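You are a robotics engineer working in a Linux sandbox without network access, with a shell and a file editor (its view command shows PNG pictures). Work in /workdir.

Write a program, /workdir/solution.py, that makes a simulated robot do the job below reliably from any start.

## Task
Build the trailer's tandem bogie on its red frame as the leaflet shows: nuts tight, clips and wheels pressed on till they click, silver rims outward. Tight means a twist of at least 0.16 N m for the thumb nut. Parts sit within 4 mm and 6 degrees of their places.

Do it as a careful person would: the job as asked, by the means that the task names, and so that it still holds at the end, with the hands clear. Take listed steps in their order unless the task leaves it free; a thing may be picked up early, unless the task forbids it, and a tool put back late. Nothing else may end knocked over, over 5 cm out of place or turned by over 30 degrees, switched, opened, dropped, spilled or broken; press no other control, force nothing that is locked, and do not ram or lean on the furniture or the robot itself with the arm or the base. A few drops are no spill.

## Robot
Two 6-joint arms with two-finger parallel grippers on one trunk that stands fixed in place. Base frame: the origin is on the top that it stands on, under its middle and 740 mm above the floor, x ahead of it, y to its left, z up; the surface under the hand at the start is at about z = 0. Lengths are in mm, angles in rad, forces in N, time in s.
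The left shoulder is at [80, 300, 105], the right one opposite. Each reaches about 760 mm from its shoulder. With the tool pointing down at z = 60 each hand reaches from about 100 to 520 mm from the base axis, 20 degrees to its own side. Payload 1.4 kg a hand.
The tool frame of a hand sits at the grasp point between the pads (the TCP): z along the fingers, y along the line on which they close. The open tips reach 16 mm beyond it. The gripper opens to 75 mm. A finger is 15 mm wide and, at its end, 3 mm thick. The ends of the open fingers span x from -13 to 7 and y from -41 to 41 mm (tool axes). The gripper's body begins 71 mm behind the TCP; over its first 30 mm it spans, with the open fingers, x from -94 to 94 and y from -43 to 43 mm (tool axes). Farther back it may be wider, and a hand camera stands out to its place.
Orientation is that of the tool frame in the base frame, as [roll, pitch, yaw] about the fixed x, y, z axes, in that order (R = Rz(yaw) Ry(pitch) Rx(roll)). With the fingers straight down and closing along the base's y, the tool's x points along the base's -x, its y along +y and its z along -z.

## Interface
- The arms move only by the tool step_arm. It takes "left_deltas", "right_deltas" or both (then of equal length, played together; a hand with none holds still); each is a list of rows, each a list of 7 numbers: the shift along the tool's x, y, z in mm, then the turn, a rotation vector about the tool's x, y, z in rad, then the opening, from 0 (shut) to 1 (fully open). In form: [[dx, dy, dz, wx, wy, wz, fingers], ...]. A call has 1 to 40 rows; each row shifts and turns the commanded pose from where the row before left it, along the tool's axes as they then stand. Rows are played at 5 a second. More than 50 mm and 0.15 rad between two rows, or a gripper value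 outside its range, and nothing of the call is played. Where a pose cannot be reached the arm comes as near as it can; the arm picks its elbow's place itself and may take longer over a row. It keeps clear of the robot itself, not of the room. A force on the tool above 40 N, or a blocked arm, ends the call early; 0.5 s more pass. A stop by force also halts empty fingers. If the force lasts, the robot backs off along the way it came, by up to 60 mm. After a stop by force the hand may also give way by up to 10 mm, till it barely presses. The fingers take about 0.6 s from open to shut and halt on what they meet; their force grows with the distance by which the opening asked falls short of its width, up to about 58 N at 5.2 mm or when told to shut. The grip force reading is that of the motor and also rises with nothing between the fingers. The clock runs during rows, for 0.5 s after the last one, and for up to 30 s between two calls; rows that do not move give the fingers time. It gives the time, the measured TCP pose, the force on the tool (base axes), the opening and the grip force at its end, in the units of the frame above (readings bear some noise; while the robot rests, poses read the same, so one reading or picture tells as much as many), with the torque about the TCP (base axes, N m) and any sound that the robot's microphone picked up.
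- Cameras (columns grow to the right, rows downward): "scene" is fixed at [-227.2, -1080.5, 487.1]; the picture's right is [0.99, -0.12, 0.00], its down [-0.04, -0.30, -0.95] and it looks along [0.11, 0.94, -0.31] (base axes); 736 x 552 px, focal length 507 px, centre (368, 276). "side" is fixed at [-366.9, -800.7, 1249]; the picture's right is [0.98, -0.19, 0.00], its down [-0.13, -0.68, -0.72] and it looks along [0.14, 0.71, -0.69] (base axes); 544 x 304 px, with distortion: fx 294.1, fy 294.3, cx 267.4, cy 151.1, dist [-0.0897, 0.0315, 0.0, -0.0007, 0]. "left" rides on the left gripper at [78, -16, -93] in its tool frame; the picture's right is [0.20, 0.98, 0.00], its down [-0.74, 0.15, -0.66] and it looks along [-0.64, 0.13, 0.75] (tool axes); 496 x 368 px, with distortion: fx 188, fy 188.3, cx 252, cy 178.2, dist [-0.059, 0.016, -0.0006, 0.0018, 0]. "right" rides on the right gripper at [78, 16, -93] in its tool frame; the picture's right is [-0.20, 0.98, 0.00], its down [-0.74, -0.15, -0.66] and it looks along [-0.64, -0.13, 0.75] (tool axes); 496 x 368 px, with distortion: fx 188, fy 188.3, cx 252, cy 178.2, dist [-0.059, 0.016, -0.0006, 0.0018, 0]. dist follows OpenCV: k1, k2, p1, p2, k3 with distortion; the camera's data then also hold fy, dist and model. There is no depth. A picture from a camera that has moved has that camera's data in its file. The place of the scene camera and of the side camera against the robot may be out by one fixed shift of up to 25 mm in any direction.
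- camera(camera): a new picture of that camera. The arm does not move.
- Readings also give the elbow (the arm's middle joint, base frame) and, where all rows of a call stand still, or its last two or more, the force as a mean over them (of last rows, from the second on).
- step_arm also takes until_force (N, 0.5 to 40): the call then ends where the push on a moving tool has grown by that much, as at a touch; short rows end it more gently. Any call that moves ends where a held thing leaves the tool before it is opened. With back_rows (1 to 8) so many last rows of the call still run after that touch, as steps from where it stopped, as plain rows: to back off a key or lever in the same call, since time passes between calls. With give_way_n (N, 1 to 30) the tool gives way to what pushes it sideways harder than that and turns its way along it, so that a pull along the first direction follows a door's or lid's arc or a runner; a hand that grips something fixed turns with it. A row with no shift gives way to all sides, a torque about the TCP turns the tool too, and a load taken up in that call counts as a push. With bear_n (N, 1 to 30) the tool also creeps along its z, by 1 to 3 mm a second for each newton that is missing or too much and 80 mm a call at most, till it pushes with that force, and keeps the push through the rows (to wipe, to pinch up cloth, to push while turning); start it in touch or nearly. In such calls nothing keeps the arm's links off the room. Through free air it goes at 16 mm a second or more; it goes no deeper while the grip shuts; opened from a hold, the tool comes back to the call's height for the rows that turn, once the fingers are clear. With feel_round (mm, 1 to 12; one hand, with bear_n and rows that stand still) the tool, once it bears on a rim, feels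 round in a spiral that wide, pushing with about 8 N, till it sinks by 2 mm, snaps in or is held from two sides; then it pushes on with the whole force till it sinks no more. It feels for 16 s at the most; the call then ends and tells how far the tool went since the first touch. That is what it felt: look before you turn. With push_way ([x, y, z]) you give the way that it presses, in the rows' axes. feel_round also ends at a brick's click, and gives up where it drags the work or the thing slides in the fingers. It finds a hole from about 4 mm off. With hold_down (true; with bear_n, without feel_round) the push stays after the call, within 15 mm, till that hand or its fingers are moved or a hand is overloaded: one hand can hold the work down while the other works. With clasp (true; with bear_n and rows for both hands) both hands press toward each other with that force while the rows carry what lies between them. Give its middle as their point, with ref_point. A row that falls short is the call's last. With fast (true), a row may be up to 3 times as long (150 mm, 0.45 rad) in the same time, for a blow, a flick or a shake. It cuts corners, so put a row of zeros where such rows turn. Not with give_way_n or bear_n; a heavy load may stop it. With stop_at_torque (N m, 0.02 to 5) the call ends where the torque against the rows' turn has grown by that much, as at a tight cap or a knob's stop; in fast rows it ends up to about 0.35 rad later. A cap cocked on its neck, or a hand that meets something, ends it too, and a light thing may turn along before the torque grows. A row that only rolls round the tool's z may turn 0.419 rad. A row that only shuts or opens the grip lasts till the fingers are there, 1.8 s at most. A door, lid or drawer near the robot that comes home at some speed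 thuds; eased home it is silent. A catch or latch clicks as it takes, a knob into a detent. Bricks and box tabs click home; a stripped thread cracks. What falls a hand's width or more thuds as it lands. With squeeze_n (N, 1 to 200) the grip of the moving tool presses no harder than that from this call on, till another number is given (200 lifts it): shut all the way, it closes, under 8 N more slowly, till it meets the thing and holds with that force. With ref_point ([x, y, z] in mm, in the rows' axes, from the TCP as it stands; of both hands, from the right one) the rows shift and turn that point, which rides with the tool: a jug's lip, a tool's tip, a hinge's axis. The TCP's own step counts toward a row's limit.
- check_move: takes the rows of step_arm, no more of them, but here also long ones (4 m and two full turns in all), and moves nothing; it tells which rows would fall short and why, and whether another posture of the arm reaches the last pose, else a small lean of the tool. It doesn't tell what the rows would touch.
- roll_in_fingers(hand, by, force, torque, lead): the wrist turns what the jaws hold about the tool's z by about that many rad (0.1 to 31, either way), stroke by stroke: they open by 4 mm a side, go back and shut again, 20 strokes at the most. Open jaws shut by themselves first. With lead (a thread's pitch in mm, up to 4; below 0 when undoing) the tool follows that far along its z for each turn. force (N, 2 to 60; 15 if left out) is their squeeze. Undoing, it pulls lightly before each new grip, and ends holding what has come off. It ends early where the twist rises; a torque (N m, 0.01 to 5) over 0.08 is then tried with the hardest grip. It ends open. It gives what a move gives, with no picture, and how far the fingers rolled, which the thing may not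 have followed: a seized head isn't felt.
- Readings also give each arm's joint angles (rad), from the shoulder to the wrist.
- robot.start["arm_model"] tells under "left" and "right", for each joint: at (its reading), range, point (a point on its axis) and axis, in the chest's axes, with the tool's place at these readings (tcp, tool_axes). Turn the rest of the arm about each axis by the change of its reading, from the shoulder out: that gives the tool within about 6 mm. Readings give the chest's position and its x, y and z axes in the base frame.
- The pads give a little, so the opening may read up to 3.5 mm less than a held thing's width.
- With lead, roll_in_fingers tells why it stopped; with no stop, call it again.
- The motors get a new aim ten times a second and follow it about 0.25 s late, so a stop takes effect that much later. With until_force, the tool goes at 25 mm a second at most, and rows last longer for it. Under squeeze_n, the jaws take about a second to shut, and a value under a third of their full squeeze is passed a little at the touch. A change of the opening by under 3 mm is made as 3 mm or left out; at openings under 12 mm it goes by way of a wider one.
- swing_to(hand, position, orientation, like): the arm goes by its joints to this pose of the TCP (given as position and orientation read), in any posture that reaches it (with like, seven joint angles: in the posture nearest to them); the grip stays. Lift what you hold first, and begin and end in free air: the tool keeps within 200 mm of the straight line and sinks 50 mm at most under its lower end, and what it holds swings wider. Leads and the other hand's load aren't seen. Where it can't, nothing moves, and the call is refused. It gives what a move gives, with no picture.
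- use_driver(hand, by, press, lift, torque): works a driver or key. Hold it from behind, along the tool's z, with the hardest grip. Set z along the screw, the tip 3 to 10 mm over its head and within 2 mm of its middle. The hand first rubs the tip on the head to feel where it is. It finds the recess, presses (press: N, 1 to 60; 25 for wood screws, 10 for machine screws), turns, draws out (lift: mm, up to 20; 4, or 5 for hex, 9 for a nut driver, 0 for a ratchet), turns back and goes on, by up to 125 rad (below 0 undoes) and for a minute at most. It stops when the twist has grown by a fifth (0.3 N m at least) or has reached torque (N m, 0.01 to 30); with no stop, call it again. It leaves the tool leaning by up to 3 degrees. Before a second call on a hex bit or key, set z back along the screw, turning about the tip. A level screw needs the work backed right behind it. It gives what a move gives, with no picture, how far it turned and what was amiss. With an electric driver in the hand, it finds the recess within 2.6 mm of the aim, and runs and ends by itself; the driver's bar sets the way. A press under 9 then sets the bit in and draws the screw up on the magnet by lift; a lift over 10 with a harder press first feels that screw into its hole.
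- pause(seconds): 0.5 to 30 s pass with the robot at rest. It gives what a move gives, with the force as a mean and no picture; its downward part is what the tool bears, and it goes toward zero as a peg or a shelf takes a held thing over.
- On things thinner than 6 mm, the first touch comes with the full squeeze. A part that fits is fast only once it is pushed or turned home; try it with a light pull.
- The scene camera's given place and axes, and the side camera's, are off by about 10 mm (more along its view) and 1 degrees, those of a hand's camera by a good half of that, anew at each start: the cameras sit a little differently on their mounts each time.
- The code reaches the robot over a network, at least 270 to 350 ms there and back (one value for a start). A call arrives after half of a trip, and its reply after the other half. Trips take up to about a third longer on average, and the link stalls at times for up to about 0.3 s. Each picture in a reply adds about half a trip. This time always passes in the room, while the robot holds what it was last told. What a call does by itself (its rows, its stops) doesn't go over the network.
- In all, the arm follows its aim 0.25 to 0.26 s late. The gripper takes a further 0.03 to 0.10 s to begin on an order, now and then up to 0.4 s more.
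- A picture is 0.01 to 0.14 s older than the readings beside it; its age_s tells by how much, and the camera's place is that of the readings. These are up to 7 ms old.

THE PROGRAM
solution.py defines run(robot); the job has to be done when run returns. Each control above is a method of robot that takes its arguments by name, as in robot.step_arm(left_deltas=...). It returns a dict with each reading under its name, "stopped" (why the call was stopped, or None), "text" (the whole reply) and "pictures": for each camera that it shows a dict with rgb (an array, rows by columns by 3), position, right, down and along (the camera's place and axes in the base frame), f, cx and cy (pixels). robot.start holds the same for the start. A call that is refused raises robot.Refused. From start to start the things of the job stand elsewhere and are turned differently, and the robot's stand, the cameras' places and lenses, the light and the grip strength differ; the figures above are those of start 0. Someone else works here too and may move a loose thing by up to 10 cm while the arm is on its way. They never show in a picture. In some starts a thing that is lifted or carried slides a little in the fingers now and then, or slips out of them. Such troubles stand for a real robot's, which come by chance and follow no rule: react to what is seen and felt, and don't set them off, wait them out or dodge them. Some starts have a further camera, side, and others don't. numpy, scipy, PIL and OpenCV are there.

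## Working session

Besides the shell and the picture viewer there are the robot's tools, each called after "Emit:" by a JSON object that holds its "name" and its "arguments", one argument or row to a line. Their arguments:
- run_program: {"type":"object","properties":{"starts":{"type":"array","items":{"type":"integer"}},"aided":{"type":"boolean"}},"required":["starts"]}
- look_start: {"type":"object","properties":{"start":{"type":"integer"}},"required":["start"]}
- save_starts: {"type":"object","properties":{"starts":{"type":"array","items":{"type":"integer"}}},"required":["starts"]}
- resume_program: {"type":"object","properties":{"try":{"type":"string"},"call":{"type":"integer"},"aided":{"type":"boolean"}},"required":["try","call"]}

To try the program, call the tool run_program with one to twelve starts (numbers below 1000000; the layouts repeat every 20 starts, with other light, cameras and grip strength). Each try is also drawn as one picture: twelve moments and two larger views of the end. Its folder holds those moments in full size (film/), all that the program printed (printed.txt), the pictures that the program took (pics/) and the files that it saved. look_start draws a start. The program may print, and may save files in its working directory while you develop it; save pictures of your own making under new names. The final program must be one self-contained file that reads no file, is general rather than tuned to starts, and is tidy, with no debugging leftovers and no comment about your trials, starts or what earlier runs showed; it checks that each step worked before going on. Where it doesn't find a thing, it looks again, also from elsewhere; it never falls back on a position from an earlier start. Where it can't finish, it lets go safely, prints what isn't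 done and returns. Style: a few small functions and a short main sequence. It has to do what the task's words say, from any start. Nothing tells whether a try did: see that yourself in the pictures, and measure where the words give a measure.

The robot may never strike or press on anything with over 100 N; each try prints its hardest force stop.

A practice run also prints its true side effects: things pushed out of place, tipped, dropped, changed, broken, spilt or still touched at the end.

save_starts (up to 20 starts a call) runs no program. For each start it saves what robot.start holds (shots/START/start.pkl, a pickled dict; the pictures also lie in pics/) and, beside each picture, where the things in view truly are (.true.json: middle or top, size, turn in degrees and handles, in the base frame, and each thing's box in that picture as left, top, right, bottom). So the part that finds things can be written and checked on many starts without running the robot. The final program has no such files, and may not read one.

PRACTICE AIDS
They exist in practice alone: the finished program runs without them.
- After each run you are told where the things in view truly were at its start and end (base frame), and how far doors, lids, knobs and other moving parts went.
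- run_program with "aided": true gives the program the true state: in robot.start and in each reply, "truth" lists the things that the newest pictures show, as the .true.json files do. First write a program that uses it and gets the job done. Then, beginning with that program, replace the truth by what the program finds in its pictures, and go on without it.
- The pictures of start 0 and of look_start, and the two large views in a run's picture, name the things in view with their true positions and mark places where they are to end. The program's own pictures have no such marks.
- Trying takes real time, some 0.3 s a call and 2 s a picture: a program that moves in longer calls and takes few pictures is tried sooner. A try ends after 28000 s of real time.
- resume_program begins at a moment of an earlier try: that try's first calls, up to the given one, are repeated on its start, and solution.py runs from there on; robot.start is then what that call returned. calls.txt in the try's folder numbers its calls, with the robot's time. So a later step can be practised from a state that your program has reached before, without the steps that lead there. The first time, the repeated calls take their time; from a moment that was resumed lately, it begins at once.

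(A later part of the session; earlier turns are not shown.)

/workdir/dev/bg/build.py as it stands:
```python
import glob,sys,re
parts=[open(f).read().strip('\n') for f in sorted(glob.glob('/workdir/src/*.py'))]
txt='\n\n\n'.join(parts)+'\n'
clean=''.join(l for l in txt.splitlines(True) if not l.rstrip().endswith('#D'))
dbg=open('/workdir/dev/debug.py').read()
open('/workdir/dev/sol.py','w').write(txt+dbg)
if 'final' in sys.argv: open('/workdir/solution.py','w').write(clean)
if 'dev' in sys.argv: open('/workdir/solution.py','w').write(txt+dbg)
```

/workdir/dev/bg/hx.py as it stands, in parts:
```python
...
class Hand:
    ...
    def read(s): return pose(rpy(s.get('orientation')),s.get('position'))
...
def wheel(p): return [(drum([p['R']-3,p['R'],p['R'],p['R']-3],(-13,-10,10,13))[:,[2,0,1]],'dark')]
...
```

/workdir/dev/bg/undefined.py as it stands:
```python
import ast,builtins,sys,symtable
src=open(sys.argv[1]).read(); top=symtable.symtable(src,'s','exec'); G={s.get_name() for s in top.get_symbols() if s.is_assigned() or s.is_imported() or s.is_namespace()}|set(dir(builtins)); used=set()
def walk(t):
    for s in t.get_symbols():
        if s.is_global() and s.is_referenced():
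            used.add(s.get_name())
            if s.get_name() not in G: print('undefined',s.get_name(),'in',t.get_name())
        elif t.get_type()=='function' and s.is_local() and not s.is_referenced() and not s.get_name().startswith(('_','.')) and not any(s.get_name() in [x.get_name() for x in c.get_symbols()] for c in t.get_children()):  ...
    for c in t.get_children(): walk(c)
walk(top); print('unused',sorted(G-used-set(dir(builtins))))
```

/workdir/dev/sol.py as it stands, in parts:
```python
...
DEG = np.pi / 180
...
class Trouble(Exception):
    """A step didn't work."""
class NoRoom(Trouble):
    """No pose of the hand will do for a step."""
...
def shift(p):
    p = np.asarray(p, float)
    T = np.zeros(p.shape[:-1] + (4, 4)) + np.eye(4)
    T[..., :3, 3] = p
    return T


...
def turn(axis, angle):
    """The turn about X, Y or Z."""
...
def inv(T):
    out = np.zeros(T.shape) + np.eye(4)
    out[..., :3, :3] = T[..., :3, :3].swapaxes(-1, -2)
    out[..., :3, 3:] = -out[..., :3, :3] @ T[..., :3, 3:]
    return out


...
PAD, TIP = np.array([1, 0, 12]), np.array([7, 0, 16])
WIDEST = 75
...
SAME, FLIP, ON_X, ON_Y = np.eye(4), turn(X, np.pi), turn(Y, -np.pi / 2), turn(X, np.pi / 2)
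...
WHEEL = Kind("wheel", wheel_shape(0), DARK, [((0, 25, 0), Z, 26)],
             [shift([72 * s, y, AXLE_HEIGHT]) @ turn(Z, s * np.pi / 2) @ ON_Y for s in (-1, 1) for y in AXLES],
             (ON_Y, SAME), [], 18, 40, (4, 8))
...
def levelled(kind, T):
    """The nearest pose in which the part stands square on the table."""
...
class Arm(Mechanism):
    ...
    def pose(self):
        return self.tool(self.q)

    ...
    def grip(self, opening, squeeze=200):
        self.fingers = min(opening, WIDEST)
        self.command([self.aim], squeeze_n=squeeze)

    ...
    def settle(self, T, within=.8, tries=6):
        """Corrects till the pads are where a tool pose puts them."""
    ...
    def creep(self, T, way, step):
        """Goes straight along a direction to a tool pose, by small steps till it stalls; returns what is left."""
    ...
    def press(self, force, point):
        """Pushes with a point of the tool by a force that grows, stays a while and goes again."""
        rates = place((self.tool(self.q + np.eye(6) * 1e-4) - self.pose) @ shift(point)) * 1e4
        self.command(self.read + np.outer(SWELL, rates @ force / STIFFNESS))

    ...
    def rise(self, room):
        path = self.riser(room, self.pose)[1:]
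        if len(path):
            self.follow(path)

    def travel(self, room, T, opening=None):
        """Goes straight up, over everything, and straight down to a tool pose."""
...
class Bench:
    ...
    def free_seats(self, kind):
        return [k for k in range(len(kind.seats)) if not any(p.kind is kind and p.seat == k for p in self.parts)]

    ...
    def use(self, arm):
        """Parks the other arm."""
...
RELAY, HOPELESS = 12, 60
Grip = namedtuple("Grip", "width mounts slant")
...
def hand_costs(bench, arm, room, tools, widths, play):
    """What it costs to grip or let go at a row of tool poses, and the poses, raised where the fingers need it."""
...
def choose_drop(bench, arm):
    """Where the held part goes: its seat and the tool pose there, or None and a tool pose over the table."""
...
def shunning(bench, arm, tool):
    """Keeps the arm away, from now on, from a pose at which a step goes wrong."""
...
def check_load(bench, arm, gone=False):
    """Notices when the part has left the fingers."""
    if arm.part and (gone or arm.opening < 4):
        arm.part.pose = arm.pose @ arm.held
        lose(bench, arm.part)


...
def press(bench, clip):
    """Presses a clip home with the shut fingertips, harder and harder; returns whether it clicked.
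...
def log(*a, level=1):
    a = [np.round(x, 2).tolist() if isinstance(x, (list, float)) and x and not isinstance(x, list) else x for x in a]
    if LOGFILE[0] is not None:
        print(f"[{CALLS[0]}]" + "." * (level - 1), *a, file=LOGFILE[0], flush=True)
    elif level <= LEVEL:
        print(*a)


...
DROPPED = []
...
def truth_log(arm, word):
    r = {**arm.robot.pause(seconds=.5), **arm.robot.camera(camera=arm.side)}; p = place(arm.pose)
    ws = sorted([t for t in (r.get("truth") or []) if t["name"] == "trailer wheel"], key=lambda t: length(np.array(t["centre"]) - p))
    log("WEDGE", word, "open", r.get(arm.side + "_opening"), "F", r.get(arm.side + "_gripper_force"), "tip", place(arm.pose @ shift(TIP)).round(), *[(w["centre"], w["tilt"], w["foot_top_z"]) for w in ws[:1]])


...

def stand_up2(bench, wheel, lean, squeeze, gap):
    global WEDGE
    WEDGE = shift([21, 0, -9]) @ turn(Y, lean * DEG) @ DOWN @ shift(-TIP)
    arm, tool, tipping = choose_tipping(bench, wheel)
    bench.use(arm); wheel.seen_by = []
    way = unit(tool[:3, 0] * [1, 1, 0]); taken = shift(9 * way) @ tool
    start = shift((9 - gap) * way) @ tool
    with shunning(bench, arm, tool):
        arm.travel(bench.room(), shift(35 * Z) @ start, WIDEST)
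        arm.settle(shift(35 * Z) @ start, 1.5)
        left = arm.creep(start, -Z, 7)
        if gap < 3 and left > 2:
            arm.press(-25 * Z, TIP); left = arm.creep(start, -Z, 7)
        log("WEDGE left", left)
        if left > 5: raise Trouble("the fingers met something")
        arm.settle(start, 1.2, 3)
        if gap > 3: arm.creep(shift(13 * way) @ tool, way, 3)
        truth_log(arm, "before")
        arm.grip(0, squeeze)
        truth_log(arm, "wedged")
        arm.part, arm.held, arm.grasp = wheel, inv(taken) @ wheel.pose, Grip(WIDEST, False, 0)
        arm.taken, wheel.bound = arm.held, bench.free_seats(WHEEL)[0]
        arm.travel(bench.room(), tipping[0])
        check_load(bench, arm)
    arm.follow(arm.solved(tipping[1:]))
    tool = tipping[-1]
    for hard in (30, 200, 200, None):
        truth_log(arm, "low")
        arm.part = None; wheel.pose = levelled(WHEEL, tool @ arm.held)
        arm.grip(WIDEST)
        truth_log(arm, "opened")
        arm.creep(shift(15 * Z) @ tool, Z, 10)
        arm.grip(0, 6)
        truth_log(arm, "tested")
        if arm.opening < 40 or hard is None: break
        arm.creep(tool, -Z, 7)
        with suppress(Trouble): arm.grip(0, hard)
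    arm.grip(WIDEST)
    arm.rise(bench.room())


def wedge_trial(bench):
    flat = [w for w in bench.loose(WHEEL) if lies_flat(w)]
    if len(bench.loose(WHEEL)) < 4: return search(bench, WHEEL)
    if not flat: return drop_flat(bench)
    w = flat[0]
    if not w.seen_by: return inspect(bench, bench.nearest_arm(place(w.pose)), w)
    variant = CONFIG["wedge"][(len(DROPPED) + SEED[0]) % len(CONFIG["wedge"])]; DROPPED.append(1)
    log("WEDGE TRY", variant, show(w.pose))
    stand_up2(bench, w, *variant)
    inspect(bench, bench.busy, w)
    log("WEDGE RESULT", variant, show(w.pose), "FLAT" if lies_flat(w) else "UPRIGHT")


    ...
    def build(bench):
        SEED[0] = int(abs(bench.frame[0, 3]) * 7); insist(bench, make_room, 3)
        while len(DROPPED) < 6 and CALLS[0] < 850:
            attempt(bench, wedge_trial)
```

```bash
cd /workdir/dev; for s in 3 4 7 8 9 22; do echo "== $s"; grep "WEDGE\|TROUBLE" ../runs/053_start$s/log.txt | grep -v "WEDGE cost\|no room" | sed 's/WEDGE //; s/stopped in //; s/; the commanded.*//; s/\.0//g; s/ yaw.*z \[.*\])//; s/the held thing//' | awk '{k=$2} k=="TRY"{t=$0; next} {if(t!=""){print t; t=""}; print "   ", $0}' | cut -c1-110; done
```

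```text
== 3
[85] TRY [-2, 12, -3] (217.8,112.9,13.6
    [92] left 0.2
    [96] before open 75 F 0 tip [236. 109.   5.] ([209, 117, 13], 0, [0, 26])
    [99] wedged open 74.2 F 12.1 tip [235. 111.   5.] ([207, 119, 13], 0, [0, 26])
    [104] low open 74 F 9.7 tip [169. -80.  88.] ([172, -64, 67], 83, [8, 126])
    [107] opened open 74 F 9.3 tip [169. -80.  88.] ([172, -64, 67], 83, [8, 126])
    [112] tested open 74 F 9.7 tip [168. -80. 101.] ([171, -64, 80], 83, [20, 139])
    [120] low open 73.2 F 27.6 tip [169. -82.  89.] ([171, -66, 69], 84, [10, 128])
    [123] opened open 75 F 0.2 tip [169. -82.  89.] ([172, -62, 43], 90, [-15, 101])
    [129] tested open 0 F 39.4 tip [168. -80. 104.] ([172, -62, 43], 90, [-15, 101])
    [135] RESULT [-2, 12, -3] (173.3,-66,43 UPRIGHT
[174] TRY [-4, 20, 9] (333.1,18.3,12.9
    [181] left 0.14
    [189] before open 75 F 0.1 tip [347.  27.   4.]
    [192] wedged open 74.2 F 16.3 tip [346.  26.   4.] ([323, 22, 13], 180, [0, 26])
    [195] TROUBLE row 18 (left hand):  left the tool
[211] TRY [-2, 6, 9] (177.1,-46.3,10.9
    [220] left 0.39
    [228] before open 74.5 F 0.4 tip [178. -31.   2.] ([173, -48, 13], 180, [0, 26])
    [231] wedged open 74.2 F 3.4 tip [179. -31.   2.] ([174, -48, 13], 180, [0, 26])
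    [233] TROUBLE row 6 (right hand):  left the tool
[247] TRY [0, 12, 9] (176.1,-46.9,11.2
    [256] left -1.2
    [268] before open 74.8 F 0.1 tip [185. -32.   1.] ([172, -46, 13], 180, [0, 26])
    [271] wedged open 74.2 F 12.1 tip [185. -32.   1.] ([172, -46, 13], 180, [0, 26])
    [275] TROUBLE row 25 (right hand):  left the tool
[292] TRY [-4, 12, 9] (168,110.7,11.6
    [299] left -0.5
    [306] before open 75 F 0.1 tip [152. 106.   3.]
    [309] wedged open 74.5 F 12.4 tip [152. 106.   3.] ([166, 112, 13], 180, [0, 26])
    [312] TROUBLE row 7 (left hand):  left the tool
== 4
[127] TRY [-4, 12, 9] (296.2,28.5,14.7
    [141] left -07
    [148] before open 74.6 F 0.3 tip [309.  17.   6.] ([300, 34, 17], 174, [-2, 36])
    [151] wedged open 73.6 F 10.1 tip [308.  18.   6.] ([299, 34, 17], 174, [-2, 36])
    [153] TROUBLE row 6 (right hand):  left the tool
== 7
    [130] TROUBLE the wheel isn't where it was
[149] TRY [0, 12, 9] (459.7,-36.1,11.7
    [165] left 1.5
    [175] before open 74.3 F 0.8 tip [464. -21.   3.] ([461, -54, 13], 180, [0, 26])
    [178] wedged open 73.8 F 12.4 tip [464. -21.   4.] ([461, -54, 13], 180, [0, 26])
    [181] TROUBLE row 12 (left hand):  left the tool
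[198] TRY [-2, 12, -3] (408.9,156.3,24.1
    [207] left -4.24
    [212] before open 75.1 F 0.1 tip [422. 144.  13.] ([421, 139, 38], 133, [-3, 79])
    [215] wedged open 73.8 F 10.1 tip [421. 145.  15.] ([421, 139, 38], 133, [-2, 79])
    [220] low open 73.1 F 13.7 tip [284. 361. 103.] ([264, 342, 77], 126, [22, 133])
    [223] opened open 73.1 F 13.2 tip [281. 353.  92.] ([268, 346, 88], 123, [31, 144])
    [228] TROUBLE row 1 (left hand):  left the tool
[264] TRY [-4, 20, 9] (291.8,93.1,13.5
    [276] left -1.19
    [286] before open 75.1 F 0.1 tip [274.  96.   4.] ([303, 85, 13], 0, [0, 26])
    [289] wedged open 74.3 F 17 tip [275.  97.   4.] ([304, 85, 13], 0, [0, 26])
    [294] low open 74 F 19.6 tip [ 472. -350.   93.] ([449, -368, 73], 83, [11, 135])
    [297] opened open 75.1 F 0.1 tip [ 472. -350.   93.] ([444, -370, 43], 90, [-18, 104])
    [302] tested open 0.2 F 0.1 tip [ 472. -346.  106.] ([444, -370, 43], 90, [-18, 104])
    [309] RESULT [-4, 20, 9] (453.7,-357.9,40.5 UPRIGHT
    [337] TROUBLE row 4 (right hand):  left the tool
== 8
[127] TRY [0, 12, 9] (265.5,-75.4,14
    [137] left -2.29
    [147] before open 75 F 0.1 tip [248. -79.   5.] ([271, -77, 13], 180, [0, 26])
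    [150] wedged open 74.4 F 13 tip [248. -79.   5.] ([271, -77, 13], 180, [0, 26])
    [155] low open 74.1 F 12 tip [164.  -9.  80.] ([173, 1, 61], 98, [-1, 123])
    [158] opened open 74.1 F 12.2 tip [163.  -9.  80.] ([173, 1, 61], 98, [-1, 123])
    [164] tested open 74.4 F 7.2 tip [166. -10. 101.] ([175, -1, 81], 97, [19, 143])
    [169] low open 72.2 F 27.3 tip [166. -10.  84.] ([176, -1, 63], 97, [1, 125])
    [172] opened open 75 F 0.1 tip [167. -11.  86.] ([177, 5, 43], 90, [-18, 104])
    [177] tested open 0 F 0 tip [169. -12. 104.] ([177, 5, 43], 90, [-18, 104])
    [185] RESULT [0, 12, 9] (170.4,0.3,43.4 UPRIGHT
[223] TRY [-4, 12, 9] (255.8,-40.4,14.3
    [229] left -1.55
    [238] before open 74.7 F 0.1 tip [240. -34.   5.] ([264, -42, 13], 180, [0, 26])
    [241] wedged open 74.1 F 8.9 tip [241. -34.   5.] ([265, -43, 13], 180, [0, 26])
    [246] low open 70.1 F 8.7 tip [194. 130.  96.] ([181, 119, 70], 113, [12, 128])
    [249] opened open 75 F 0 tip [194. 130.  96.]
    [255] tested open 0 F 0 tip [199. 127. 101.]
    [262] RESULT [-4, 12, 9] (211.2,153.1,14.8 FLAT
[262] TRY [-2, 12, -3] (211.2,153.1,14.8
    [273] left 0.47
    [275] before open 75 F 0.1 tip [211. 134.   6.] ([218, 153, 13], 180, [0, 26])
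    [278] wedged open 74.4 F 14.5 tip [211. 135.   6.] ([218, 154, 13], 180, [0, 27])
    [283] low open 74.4 F 13.7 tip [166. -10.  85.] ([175, -3, 65], 98, [8, 121])
    [286] opened open 74.4 F 13.1 tip [166. -10.  85.] ([175, -2, 66], 98, [9, 122])
    [291] tested open 74.7 F 7 tip [167. -10. 102.] ([176, -3, 82], 98, [26, 138])
    [296] low open 74.1 F 28 tip [165.  -9.  87.] ([174, -2, 67], 98, [10, 123])
    [299] opened open 75 F 0.1 tip [165. -10.  87.] ([194, 54, 13], 0, [0, 26])
    [304] tested open 0 F 0 tip [168. -11. 105.] ([194, 54, 13], 0, [0, 26])
    [311] TROUBLE the wheel isn't where it was
[326] TRY [0, 12, 9] (189.4,54.5,12.7
    [336] left 01
    [343] before open 75 F 0 tip [203.  44.   4.] ([193, 57, 13], 0, [0, 26])
    [346] wedged open 74.4 F 13.2 tip [203.  44.   4.] ([193, 57, 13], 0, [0, 26])
    [351] low open 74.4 F 13 tip [ 311. -193.   83.] ([299, -189, 62], 82, [17, 107])
    [354] opened open 74.4 F 12.9 tip [ 311. -193.   83.] ([299, -189, 62], 82, [17, 107])
    [358] TROUBLE row 1 (right hand):  left the tool
== 9
[91] TRY [-2, 12, -3] (328.9,-12.6,13.4
    [103] left -3.28
    [108] before open 74.9 F 0 tip [340. -25.   4.] ([329, -9, 13], 0, [0, 26])
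    [111] wedged open 74.1 F 12.6 tip [340. -24.   5.] ([330, -9, 14], 0, [1, 27])
    [116] low open 73.8 F 11.2 tip [165.  98.  87.] ([175, 85, 67], 82, [6, 127])
    [119] opened open 73.8 F 10.3 tip [165.  98.  88.] ([175, 85, 67], 82, [6, 127])
    [124] tested open 73.8 F 10.3 tip [164.  99. 101.] ([173, 87, 80], 82, [19, 141])
    [132] low open 73.3 F 27.1 tip [163. 100.  87.] ([172, 87, 67], 83, [6, 128])
    [135] opened open 74.9 F 0 tip [163. 100.  87.] ([174, 82, 43], 90, [-17, 103])
    [140] tested open 0 F 0.2 tip [164.  99. 103.] ([174, 82, 43], 90, [-17, 103])
    [147] RESULT [-2, 12, -3] (171.7,83,43.6 UPRIGHT
[175] TRY [-4, 20, 9] (394.6,-6.1,13.6
    [184] left -1.67
    [193] before open 74.9 F 0 tip [381. -16.   5.] ([400, -7, 13], 0, [0, 26])
    [196] wedged open 72 F 17.3 tip [381. -16.   4.] ([401, -7, 13], 0, [0, 26])
    [201] low open 71.8 F 16.9 tip [352. 359.  92.] ([343, 366, 70], 85, [10, 130])
    [204] opened open 74.9 F 0.1 tip [351. 358.  92.] ([293, 391, 13], 180, [0, 26])
    [209] tested open 0 F 15.5 tip [352. 355. 104.] ([293, 390, 13], 180, [0, 26])
    [217] TROUBLE the wheel isn't where it was
== 22
[88] TRY [0, 12, 9] (275.5,-27.9,12.7
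    [98] left 0.6
    [109] before open 75 F 0.1 tip [290. -16.   4.] ([273, -31, 13], 0, [0, 26])
    [112] wedged open 74.5 F 13.2 tip [290. -16.   4.] ([273, -31, 13], 0, [0, 26])
    [117] low open 73.8 F 8.8 tip [295. 149.  85.] ([292, 159, 63], 86, [5, 120])
    [120] opened open 73.8 F 8.8 tip [295. 150.  85.] ([292, 159, 62], 86, [5, 120])
    [126] tested open 73.5 F 8.4 tip [294. 150. 101.] ([292, 160, 79], 87, [22, 137])
    [132] low open 0 F 11.6 tip [295. 150.  84.]
    [135] opened open 75 F 0.1 tip [295. 150.  84.]
    [140] tested open 0 F 0.1 tip [295. 150. 104.]
    [150] RESULT [0, 12, 9] (282,213.1,17.3 FLAT
```

```bash
cd /workdir/dev; python - <<'EOF'
s=open('debug.py').read()
i=s.index('def stand_up2('); j=s.index('def wedge_trial(')
s=s[:i]+'''def stand_up2(bench, wheel, lean, squeeze, gap):
    room = bench.room(wheel)
    sides = levelled(WHEEL, wheel.pose) @ (SAME if wheel.pose[2, 2] > 0 else FLIP) @ turn(Z, np.arange(0, 360, 10) * DEG)
    tools = sides[:, None] @ shift(np.outer((21 + gap, 17, 21), X) - 5 * Z) @ turn(Y, lean * DEG) @ FLIP @ shift([4.4, 0, -16])
    costs = np.array([sum(hand_costs(bench, arm, room, tools[:, k], WIDEST - 9, 0)[0] for k in (0, 1)) for arm in bench.arms])
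    a, k = np.unravel_index(costs.argmin(), costs.shape); arm = bench.arms[a]; first, deep, taken = tools[k]
    log("WEDGE cost", costs.min())
    if costs.min() > HOPELESS: raise NoRoom("no room to wedge")
    bench.use(arm); wheel.seen_by = []
    with shunning(bench, arm, first):
        arm.travel(bench.room(), shift(35 * Z) @ first, WIDEST)
        arm.settle(shift(35 * Z) @ first, 1.5)
        left = arm.creep(first, -Z, 7)
        if gap < 3 and left > 2:
            arm.press(-20 * Z, TIP); left = arm.creep(first, -Z, 7)
        log("WEDGE left", left)
        if left > 5: raise Trouble("the fingers met something")
        arm.settle(first, 1.2, 3)
        if gap > 3: arm.creep(deep, -sides[k, :3, 0], 3)
        arm.grip(0, squeeze)
        truth_log(arm, "wedged")
        arm.part, arm.held, arm.grasp = wheel, inv(taken) @ levelled(WHEEL, wheel.pose), Grip(WIDEST, False, 0)
        arm.taken, wheel.bound = arm.held, bench.free_seats(WHEEL)[0]
        arm.rise(bench.room())
        truth_log(arm, "risen")
        check_load(bench, arm)
    seat, tool = choose_drop(bench, arm)
    arm.travel(bench.room(), shift(25 * Z) @ tool)
    check_load(bench, arm)
    arm.settle(shift(25 * Z) @ tool, 2)
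    arm.creep(shift(3 * Z) @ tool, -Z, 7)
    truth_log(arm, "low")
    arm.part = None; wheel.pose = levelled(WHEEL, tool @ arm.held)
    with suppress(Trouble): arm.grip(0, 30)
    arm.grip(WIDEST)
    truth_log(arm, "opened")
    arm.rise(bench.room())


'''+s[j:]
s=s.replace("while len(DROPPED) < 6 and","while len(DROPPED) < 5 and")
open('debug.py','w').write(s)
EOF
echo '{"troubles":9,"calls":1000,"flat":0,"wedge":[[40,20,9],[38,14,-3],[42,14,9],[40,20,-3]]}' > config.json
python build.py dev; python undefined.py sol.py | grep -v "unused local"
```

```text
unused ['AXLE_HEIGHT', 'PICS', 'os']
```

Emit:
{"name": "run_program", "arguments": {
  "starts": [3,7,8,9,22,28],
  "aided": true
}}

```text
start 3: the program ran to its end; ended at 394 s after 177 calls; force stops 1, the hardest at 40 N; side effects: none; picture: runs/054_start3/film.png
truly, at the start (base frame, mm): bogie frame middle [362.0, -78.0, 35.0], turned -87.0 degrees; leaf spring middle [528.0, 354.0, 11.0], turned 107.0 degrees; clamp washer middle [474.0, 18.0, 4.0], turned -28.0 degrees; leaf spring middle [392.0, 384.0, 11.0], turned 127.0 degrees; clamp washer middle [523.0, -15.0, 4.0], turned 42.0 degrees; axle middle [553.0, -423.0, 16.0], turned 46.0 degrees; axle middle [370.0, -215.0, 16.0], turned 3.0 degrees; thumb nut middle [178.0, 190.0, 6.0], turned -55.0 degrees; thumb nut middle [231.0, 183.0, 6.0], turned -34.0 degrees; trailer wheel middle [366.0, 183.0, 50.0], turned -95.0 degrees; trailer wheel middle [230.0, -287.0, 50.0], turned -79.0 degrees; trailer wheel middle [361.0, 125.0, 50.0], turned -95.0 degrees; trailer wheel middle [240.0, -344.0, 50.0], turned -79.0 degrees; axle clip middle [271.0, 30.0, 7.0], turned -120.0 degrees; axle clip middle [552.0,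 213.0, 7.0], turned -22.0 degrees; axle clip middle [424.0, 18.0, 7.0], turned -177.0 degrees
truly, at the end (base frame, mm): bogie frame middle [362.0, -78.0, 35.0], turned -87.0 degrees; leaf spring middle [528.0, 354.0, 11.0], turned 107.0 degrees; clamp washer middle [474.0, 18.0, 4.0], turned -28.0 degrees; leaf spring middle [392.0, 384.0, 11.0], turned 127.0 degrees; clamp washer middle [523.0, -15.0, 4.0], turned 42.0 degrees; axle middle [553.0, -423.0, 16.0], turned 46.0 degrees; axle middle [370.0, -215.0, 16.0], turned 3.0 degrees; thumb nut middle [178.0, 190.0, 6.0], turned -55.0 degrees; thumb nut middle [231.0, 185.0, 6.0], turned -32.0 degrees; trailer wheel middle [366.0, 183.0, 50.0], turned 85.0 degrees; trailer wheel middle [230.0, -287.0, 50.0], turned -79.0 degrees; trailer wheel middle [246.0, 64.0, 13.0], turned 78.0 degrees; trailer wheel middle [240.0, -344.0, 50.0], turned -79.0 degrees; axle clip middle [281.0, 21.0, 7.0], turned -137.0 degrees; axle clip middle [552.0, 213.0, 7.0], turned -22.0 degrees; axle clip middle [424.0, 18.0, 7.0], turned -177.0 degrees
Step 5 didn't work: the wheel isn't where it was
Step 8 didn't work: the wheel isn't where it was
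Step 11 didn't work: stopped in row 1 (left hand): the held thing left the tool; the commanded pose is now the measured one
Step 13 didn't work: no room to wedge
Step 14 didn't work: stopped in row 8 (right hand): the force on the tool passed its limit at 40 N (the readings are from after the stop); the commanded pose is now the measured one
Not done: leaf springs, washers, thumb nuts, axles, clips, wheels
cpu 131 calls 177 troubles 5

start 7: the program ran to its end; ended at 444 s after 226 calls; force stops 1, the hardest at 40 N; side effects: none; picture: runs/054_start7/film.png
truly, at the start (base frame, mm): bogie frame middle [277.0, -17.0, 35.0], turned -93.0 degrees; leaf spring middle [377.0, 275.0, 26.0], turned 22.0 degrees; clamp washer middle [108.0, 116.0, 4.0], turned 87.0 degrees; leaf spring middle [376.0, 441.0, 11.0], turned -105.0 degrees; clamp washer middle [581.0, 263.0, 4.0], turned 19.0 degrees; axle middle [384.0, -119.0, 16.0], turned 179.0 degrees; axle middle [271.0, -308.0, 16.0], turned -146.0 degrees; thumb nut middle [462.0, 54.0, 6.0], turned -147.0 degrees; trailer wheel middle [262.0, 249.0, 50.0], turned -82.0 degrees; trailer wheel middle [163.0, -136.0, 50.0], turned -104.0 degrees; trailer wheel middle [270.0, 192.0, 50.0], turned -82.0 degrees; trailer wheel middle [149.0, -192.0, 50.0], turned -104.0 degrees; axle clip middle [530.0, 306.0, 7.0], turned -157.0 degrees; axle clip middle [485.0, 154.0, 7.0], turned 147.0 degrees; axle clip middle [454.0, 353.0, 7.0], turned -52.0 degrees; axle clip middle [280.0, -134.0, 7.0], turned -20.0 degrees
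truly, at the end (base frame, mm): bogie frame middle [287.0, -19.0, 35.0], turned -94.0 degrees; leaf spring middle [377.0, 275.0, 26.0], turned 24.0 degrees; clamp washer middle [108.0, 116.0, 4.0], turned 87.0 degrees; leaf spring middle [376.0, 441.0, 11.0], turned -105.0 degrees; clamp washer middle [581.0, 263.0, 4.0], turned 19.0 degrees; axle middle [384.0, -119.0, 16.0], turned 179.0 degrees; axle middle [271.0, -308.0, 16.0], turned -146.0 degrees; thumb nut middle [462.0, 54.0, 6.0], turned -147.0 degrees; thumb nut middle [247.0, 110.0, 6.0], turned -179.0 degrees; trailer wheel middle [262.0, 249.0, 50.0], turned 101.0 degrees; trailer wheel middle [163.0, -136.0, 50.0], turned -104.0 degrees; trailer wheel middle [366.0, 99.0, 13.0], turned -153.0 degrees; trailer wheel middle [149.0, -192.0, 50.0], turned -104.0 degrees; axle clip middle [530.0, 306.0, 7.0], turned -157.0 degrees; axle clip middle [486.0, 154.0, 7.0], turned 147.0 degrees; axle clip middle [454.0, 353.0, 7.0], turned -52.0 degrees
Step 5 didn't work: stopped in row 5 (left hand): the force on the tool passed its limit at 40 N (the readings are from after the stop); the commanded pose is now the measured one
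Step 7 didn't work: the wheel isn't where it was
Step 10 didn't work: the fingers met something
Step 12 didn't work: no room to wedge
Step 13 didn't work: the wheel isn't where it was
Not done: leaf springs, washers, thumb nuts, axles, clips, wheels
cpu 146 calls 226 troubles 5

start 8: the program ran to its end; ended at 475 s after 231 calls; force stops 1, the hardest at 40 N; side effects: none; picture: runs/054_start8/film.png
truly, at the start (base frame, mm): bogie frame middle [453.0, -30.0, 35.0], turned -4.0 degrees; leaf spring middle [434.0, 440.0, 11.0], turned 113.0 degrees; leaf spring middle [325.0, 386.0, 11.0], turned -169.0 degrees; clamp washer middle [250.0, 36.0, 4.0], turned 51.0 degrees; axle middle [142.0, -73.0, 16.0], turned 158.0 degrees; axle middle [405.0, -302.0, 23.0], turned -99.0 degrees; thumb nut middle [620.0, 244.0, 6.0], turned -79.0 degrees; thumb nut middle [501.0, 237.0, 16.0], turned -126.0 degrees; trailer wheel middle [321.0, 226.0, 50.0], turned -91.0 degrees; trailer wheel middle [217.0, -251.0, 50.0], turned -57.0 degrees; trailer wheel middle [321.0, 168.0, 50.0], turned -91.0 degrees; trailer wheel middle [248.0, -299.0, 50.0], turned -57.0 degrees; axle clip middle [296.0, 33.0, 7.0], turned -16.0 degrees; axle clip middle [401.0, 226.0, 7.0], turned 93.0 degrees; axle clip middle [421.0, -201.0, 7.0], turned 146.0 degrees; axle clip middle [450.0, 228.0, 17.0], turned 127.0 degrees
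truly, at the end (base frame, mm): bogie frame middle [417.0, -31.0, 35.0], turned -4.0 degrees; leaf spring middle [434.0, 440.0, 11.0], turned 113.0 degrees; clamp washer middle [239.0, 260.0, 4.0], turned -176.0 degrees; leaf spring middle [325.0, 386.0, 11.0], turned -169.0 degrees; clamp washer middle [250.0, 36.0, 4.0], turned 51.0 degrees; axle middle [134.0, -94.0, 16.0], turned 158.0 degrees; axle middle [405.0, -302.0, 23.0], turned -99.0 degrees; thumb nut middle [620.0, 244.0, 6.0], turned -79.0 degrees; thumb nut middle [501.0, 237.0, 16.0], turned -126.0 degrees; trailer wheel middle [321.0, 226.0, 50.0], turned -91.0 degrees; trailer wheel middle [310.0, -151.0, 13.0], turned -17.0 degrees; trailer wheel middle [321.0, 168.0, 50.0], turned -91.0 degrees; trailer wheel middle [248.0, -299.0, 50.0], turned 109.0 degrees; axle clip middle [296.0, 33.0, 7.0], turned -16.0 degrees; axle clip middle [401.0, 226.0, 7.0], turned 93.0 degrees; axle clip middle [421.0, -201.0, 7.0], turned 146.0 degrees
Step 5 didn't work: the wheel isn't where it was
Step 8 didn't work: stopped in row 1 (left hand): the held thing left the tool; the commanded pose is now the measured one
Step 10 didn't work: no room to wedge
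Step 11 didn't work: stopped in row 5 (left hand): the force on the tool passed its limit at 40 N (the readings are from after the stop); the commanded pose is now the measured one
Step 13 didn't work: stopped in row 6 (right hand): the held thing left the tool; the commanded pose is now the measured one
Not done: leaf springs, washers, thumb nuts, axles, clips, wheels
cpu 132 calls 231 troubles 5

start 9: the program ran to its end; ended at 420 s after 192 calls; force stops 0; side effects: none; picture: runs/054_start9/film.png
truly, at the start (base frame, mm): bogie frame middle [254.0, -120.0, 35.0], turned 80.0 degrees; leaf spring middle [287.0, 301.0, 11.0], turned -105.0 degrees; clamp washer middle [530.0, -97.0, 4.0], turned 117.0 degrees; leaf spring middle [546.0, 118.0, 7.0], turned 170.0 degrees; clamp washer middle [406.0, 183.0, 4.0], turned 145.0 degrees; axle middle [432.0, -283.0, 23.0], turned -69.0 degrees; axle middle [477.0, -266.0, 23.0], turned -69.0 degrees; thumb nut middle [293.0, 28.0, 6.0], turned -37.0 degrees; thumb nut middle [565.0, 229.0, 6.0], turned -138.0 degrees; trailer wheel middle [284.0, 194.0, 50.0], turned -107.0 degrees; trailer wheel middle [294.0, -292.0, 50.0], turned -87.0 degrees; trailer wheel middle [268.0, 139.0, 50.0], turned -107.0 degrees; trailer wheel middle [297.0, -350.0, 50.0], turned -87.0 degrees; axle clip middle [468.0, 213.0, 17.0], turned 47.0 degrees; axle clip middle [359.0, 54.0, 7.0], turned 114.0 degrees; axle clip middle [408.0, 224.0, 7.0], turned 154.0 degrees
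truly, at the end (base frame, mm): bogie frame middle [254.0, -120.0, 35.0], turned 80.0 degrees; leaf spring middle [287.0, 301.0, 11.0], turned -105.0 degrees; clamp washer middle [530.0, -97.0, 4.0], turned 117.0 degrees; leaf spring middle [546.0, 118.0, 7.0], turned 170.0 degrees; clamp washer middle [406.0, 183.0, 4.0], turned 145.0 degrees; axle middle [432.0, -283.0, 23.0], turned -69.0 degrees; axle middle [477.0, -266.0, 23.0], turned -69.0 degrees; thumb nut middle [293.0, 28.0, 6.0], turned -37.0 degrees; thumb nut middle [565.0, 229.0, 6.0], turned -138.0 degrees; trailer wheel middle [284.0, 194.0, 50.0], turned -107.0 degrees; trailer wheel middle [435.0, -29.0, 13.0], turned 114.0 degrees; trailer wheel middle [268.0, 139.0, 50.0], turned -107.0 degrees; trailer wheel middle [297.0, -350.0, 50.0], turned 84.0 degrees; axle clip middle [468.0, 213.0, 17.0], turned 47.0 degrees; axle clip middle [359.0, 54.0, 7.0], turned 114.0 degrees; axle clip middle [511.0, -17.0, 7.0], turned -96.0 degrees
Step 5 didn't work: no room to wedge
Step 6 didn't work: the fingers met something
Step 8 didn't work: the wheel isn't where it was
Step 11 didn't work: the fingers met something
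Step 13 didn't work: no room to wedge
Not done: leaf springs, washers, thumb nuts, axles, clips, wheels
cpu 121 calls 192 troubles 5

start 22: the program ran to its end; ended at 484 s after 219 calls; force stops 0; side effects: none; picture: runs/054_start22/film.png
truly, at the start (base frame, mm): bogie frame middle [191.0, -101.0, 35.0], turned 16.0 degrees; leaf spring middle [228.0, 308.0, 11.0], turned -19.0 degrees; clamp washer middle [318.0, 317.0, 4.0], turned 103.0 degrees; leaf spring middle [548.0, 223.0, 11.0], turned 125.0 degrees; clamp washer middle [358.0, 182.0, 4.0], turned -116.0 degrees; axle middle [362.0, -305.0, 23.0], turned -100.0 degrees; axle middle [357.0, -108.0, 16.0], turned 78.0 degrees; thumb nut middle [420.0, -134.0, 6.0], turned 89.0 degrees; thumb nut middle [286.0, 69.0, 6.0], turned 108.0 degrees; trailer wheel middle [173.0, 142.0, 50.0], turned -64.0 degrees; trailer wheel middle [238.0, -292.0, 50.0], turned -115.0 degrees; trailer wheel middle [198.0, 90.0, 50.0], turned -64.0 degrees; trailer wheel middle [214.0, -345.0, 50.0], turned -115.0 degrees; axle clip middle [420.0, 19.0, 7.0], turned -99.0 degrees; axle clip middle [465.0, 264.0, 7.0], turned -171.0 degrees; axle clip middle [489.0, 396.0, 7.0], turned -61.0 degrees
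truly, at the end (base frame, mm): bogie frame middle [190.0, -102.0, 35.0], turned 16.0 degrees; leaf spring middle [228.0, 308.0, 11.0], turned -19.0 degrees; clamp washer middle [318.0, 317.0, 4.0], turned 103.0 degrees; leaf spring middle [548.0, 223.0, 11.0], turned 125.0 degrees; clamp washer middle [358.0, 182.0, 4.0], turned -116.0 degrees; axle middle [362.0, -305.0, 23.0], turned -100.0 degrees; axle middle [357.0, -108.0, 16.0], turned 78.0 degrees; thumb nut middle [420.0, -134.0, 6.0], turned 89.0 degrees; thumb nut middle [286.0, 69.0, 6.0], turned 108.0 degrees; trailer wheel middle [173.0, 142.0, 50.0], turned -64.0 degrees; trailer wheel middle [238.0, -292.0, 50.0], turned -99.0 degrees; trailer wheel middle [198.0, 90.0, 50.0], turned -64.0 degrees; trailer wheel middle [291.0, -101.0, 13.0], turned 26.0 degrees; axle clip middle [465.0, 264.0, 7.0], turned -171.0 degrees; axle clip middle [489.0, 396.0, 7.0], turned -61.0 degrees; axle clip middle [374.0, 89.0, 7.0], turned -29.0 degrees
Step 5 didn't work: no room to wedge
Step 6 didn't work: stopped in row 1 (left hand): the held thing left the tool; the commanded pose is now the measured one
Step 8 didn't work: stopped in row 1 (left hand): the held thing left the tool; the commanded pose is now the measured one
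Step 11 didn't work: stopped in row 8 (left hand): the held thing left the tool; the commanded pose is now the measured one
Step 14 didn't work: no room to wedge
Not done: leaf springs, washers, thumb nuts, axles, clips, wheels
cpu 131 calls 219 troubles 5

start 28: the program ran to its end; ended at 646 s after 292 calls; force stops 1, the hardest at 40 N; side effects: none; picture: runs/054_start28/film.png
truly, at the start (base frame, mm): bogie frame middle [453.0, -30.0, 35.0], turned -4.0 degrees; leaf spring middle [434.0, 440.0, 11.0], turned 113.0 degrees; clamp washer middle [239.0, 260.0, 4.0], turned -176.0 degrees; leaf spring middle [325.0, 386.0, 11.0], turned -169.0 degrees; clamp washer middle [250.0, 36.0, 4.0], turned 51.0 degrees; axle middle [142.0, -73.0, 16.0], turned 158.0 degrees; axle middle [405.0, -302.0, 23.0], turned -99.0 degrees; thumb nut middle [620.0, 244.0, 6.0], turned -79.0 degrees; thumb nut middle [501.0, 237.0, 16.0], turned -126.0 degrees; trailer wheel middle [321.0, 226.0, 50.0], turned -91.0 degrees; trailer wheel middle [217.0, -251.0, 50.0], turned -57.0 degrees; trailer wheel middle [321.0, 168.0, 50.0], turned -91.0 degrees; trailer wheel middle [248.0, -299.0, 50.0], turned -57.0 degrees; axle clip middle [296.0, 33.0, 7.0], turned -16.0 degrees; axle clip middle [401.0, 226.0, 7.0], turned 93.0 degrees; axle clip middle [421.0, -201.0, 7.0], turned 146.0 degrees
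truly, at the end (base frame, mm): bogie frame middle [418.0, -31.0, 35.0], turned -4.0 degrees; leaf spring middle [434.0, 440.0, 11.0], turned 113.0 degrees; clamp washer middle [239.0, 260.0, 4.0], turned -176.0 degrees; leaf spring middle [325.0, 386.0, 11.0], turned -169.0 degrees; clamp washer middle [250.0, 36.0, 4.0], turned 51.0 degrees; axle middle [122.0, -113.0, 16.0], turned 152.0 degrees; axle middle [405.0, -302.0, 23.0], turned -99.0 degrees; thumb nut middle [620.0, 244.0, 6.0], turned -79.0 degrees; trailer wheel middle [321.0, 226.0, 50.0], turned -91.0 degrees; trailer wheel middle [217.0, -251.0, 50.0], turned -56.0 degrees; trailer wheel middle [321.0, 168.0, 50.0], turned -91.0 degrees; trailer wheel middle [211.0, -95.0, 13.0], turned -18.0 degrees; axle clip middle [296.0, 33.0, 7.0], turned -16.0 degrees; axle clip middle [421.0, -201.0, 7.0], turned 146.0 degrees; model toolbox middle [285.0, -488.0, 16.0], turned -90.0 degrees; model fire extinguisher middle [290.0, -435.0, 22.0], turned -90.0 degrees
Step 6 didn't work: the wheel isn't where it was
Step 9 didn't work: the wheel isn't where it was
Step 12 didn't work: the wheel isn't where it was
Step 15 didn't work: no room to wedge
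Step 16 didn't work: stopped in row 7 (left hand): the force on the tool passed its limit at 40 N (the readings are from after the stop); the commanded pose is now the measured one
Not done: leaf springs, washers, thumb nuts, axles, clips, wheels
cpu 164 calls 292 troubles 5
```

```bash
cd /workdir/dev; for s in 3 4 7 8 9 22; do grep -B2 "no room to stand" ../runs/053_start$s/log.txt | grep -v "TROUBLE\|^--" | paste - - | sed "s/^/$s /" | awk '!seen[$8$9$10$11]++' | cut -c1-200; done; grep -h "WEDGE wedged" ../runs/054_start*/log.txt | cut -c1-60 | awk '{printf "%s ", $5}'
```

```text
3 [331] WEDGE TRY [-2, 12, -3] (146.2,51.8,9.9 yaw 42 z [-0.0, -0.0, -1.0])	[331] tipping inf 8 (173.3,76.2,17.1 yaw -138 z [0.03, 0.02, -1.0]) (170.8,-65.7,94.2 yaw 80 z [-0.17, -0.98, -0.07])
4 [171] WEDGE TRY [-2, 12, -3] (297.2,27.4,10.9 yaw 74 z [-0.02, 0.03, -1.0])	[171] tipping inf 6 (307.7,62.1,19.1 yaw -107 z [-0.01, 0.07, -1.0]) (165.9,61.5,94.2 yaw 160 z [0.94, -0.34, -0.07])
7 [148] WEDGE TRY [-2, 6, 9] (459.7,-36.1,11.7 yaw 120 z [-0.0, -0.0, -1.0])	[148] tipping inf 7 (441.6,-4.6,19.0 yaw -60 z [-0.02, 0.03, -1.0]) (265.9,351.5,94.2 yaw 160 z [0.94, -0.34, -0.07])
7 [197] WEDGE TRY [-4, 12, 9] (408.9,156.3,24.1 yaw -168 z [-0.0, 0.0, -1.0])	[197] tipping inf 7 (437.4,134.4,31.5 yaw 142 z [0.05, -0.04, -1.0]) (255.4,-210.0,93.6 yaw 180 z [1.0, 0.0, -0.03])
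7 [346] WEDGE TRY [-2, 6, 9] (299.0,368.9,13.2 yaw -171 z [0.0, 0.0, -1.0])	[346] tipping inf 7 (275.9,397.1,20.5 yaw -51 z [-0.02, 0.03, -1.0]) (255.7,-210.0,94.2 yaw 180 z [1.0, 0.0, -0.07])
8 [324] WEDGE TRY [-4, 20, 9] (189.4,54.5,12.7 yaw 11 z [-0.01, 0.0, 1.0])	[324] tipping 93.7 5 (153.8,60.0,19.7 yaw -9 z [-0.06, 0.01, -1.0]) (295.7,-188.4,93.6 yaw 160 z [0.94, -0.34, -0.03])
9 [230] WEDGE TRY [-2, 6, 9] (291.3,393.0,10.8 yaw 132 z [-0.0, 0.0, -1.0])	[230] tipping inf 6 (310.4,361.9,18.0 yaw 122 z [0.02, -0.03, -1.0]) (165.7,250.0,94.2 yaw 180 z [1.0, 0.0, -0.07])
22 [150] WEDGE TRY [-4, 12, 9] (282.0,213.1,17.3 yaw 37 z [0.0, -0.0, -1.0])	[150] tipping inf 0
45.0 74.5 0.0 0.0 0.0 0.0 25.8 0.7 0.0 0.0 65.7 0.0 
```

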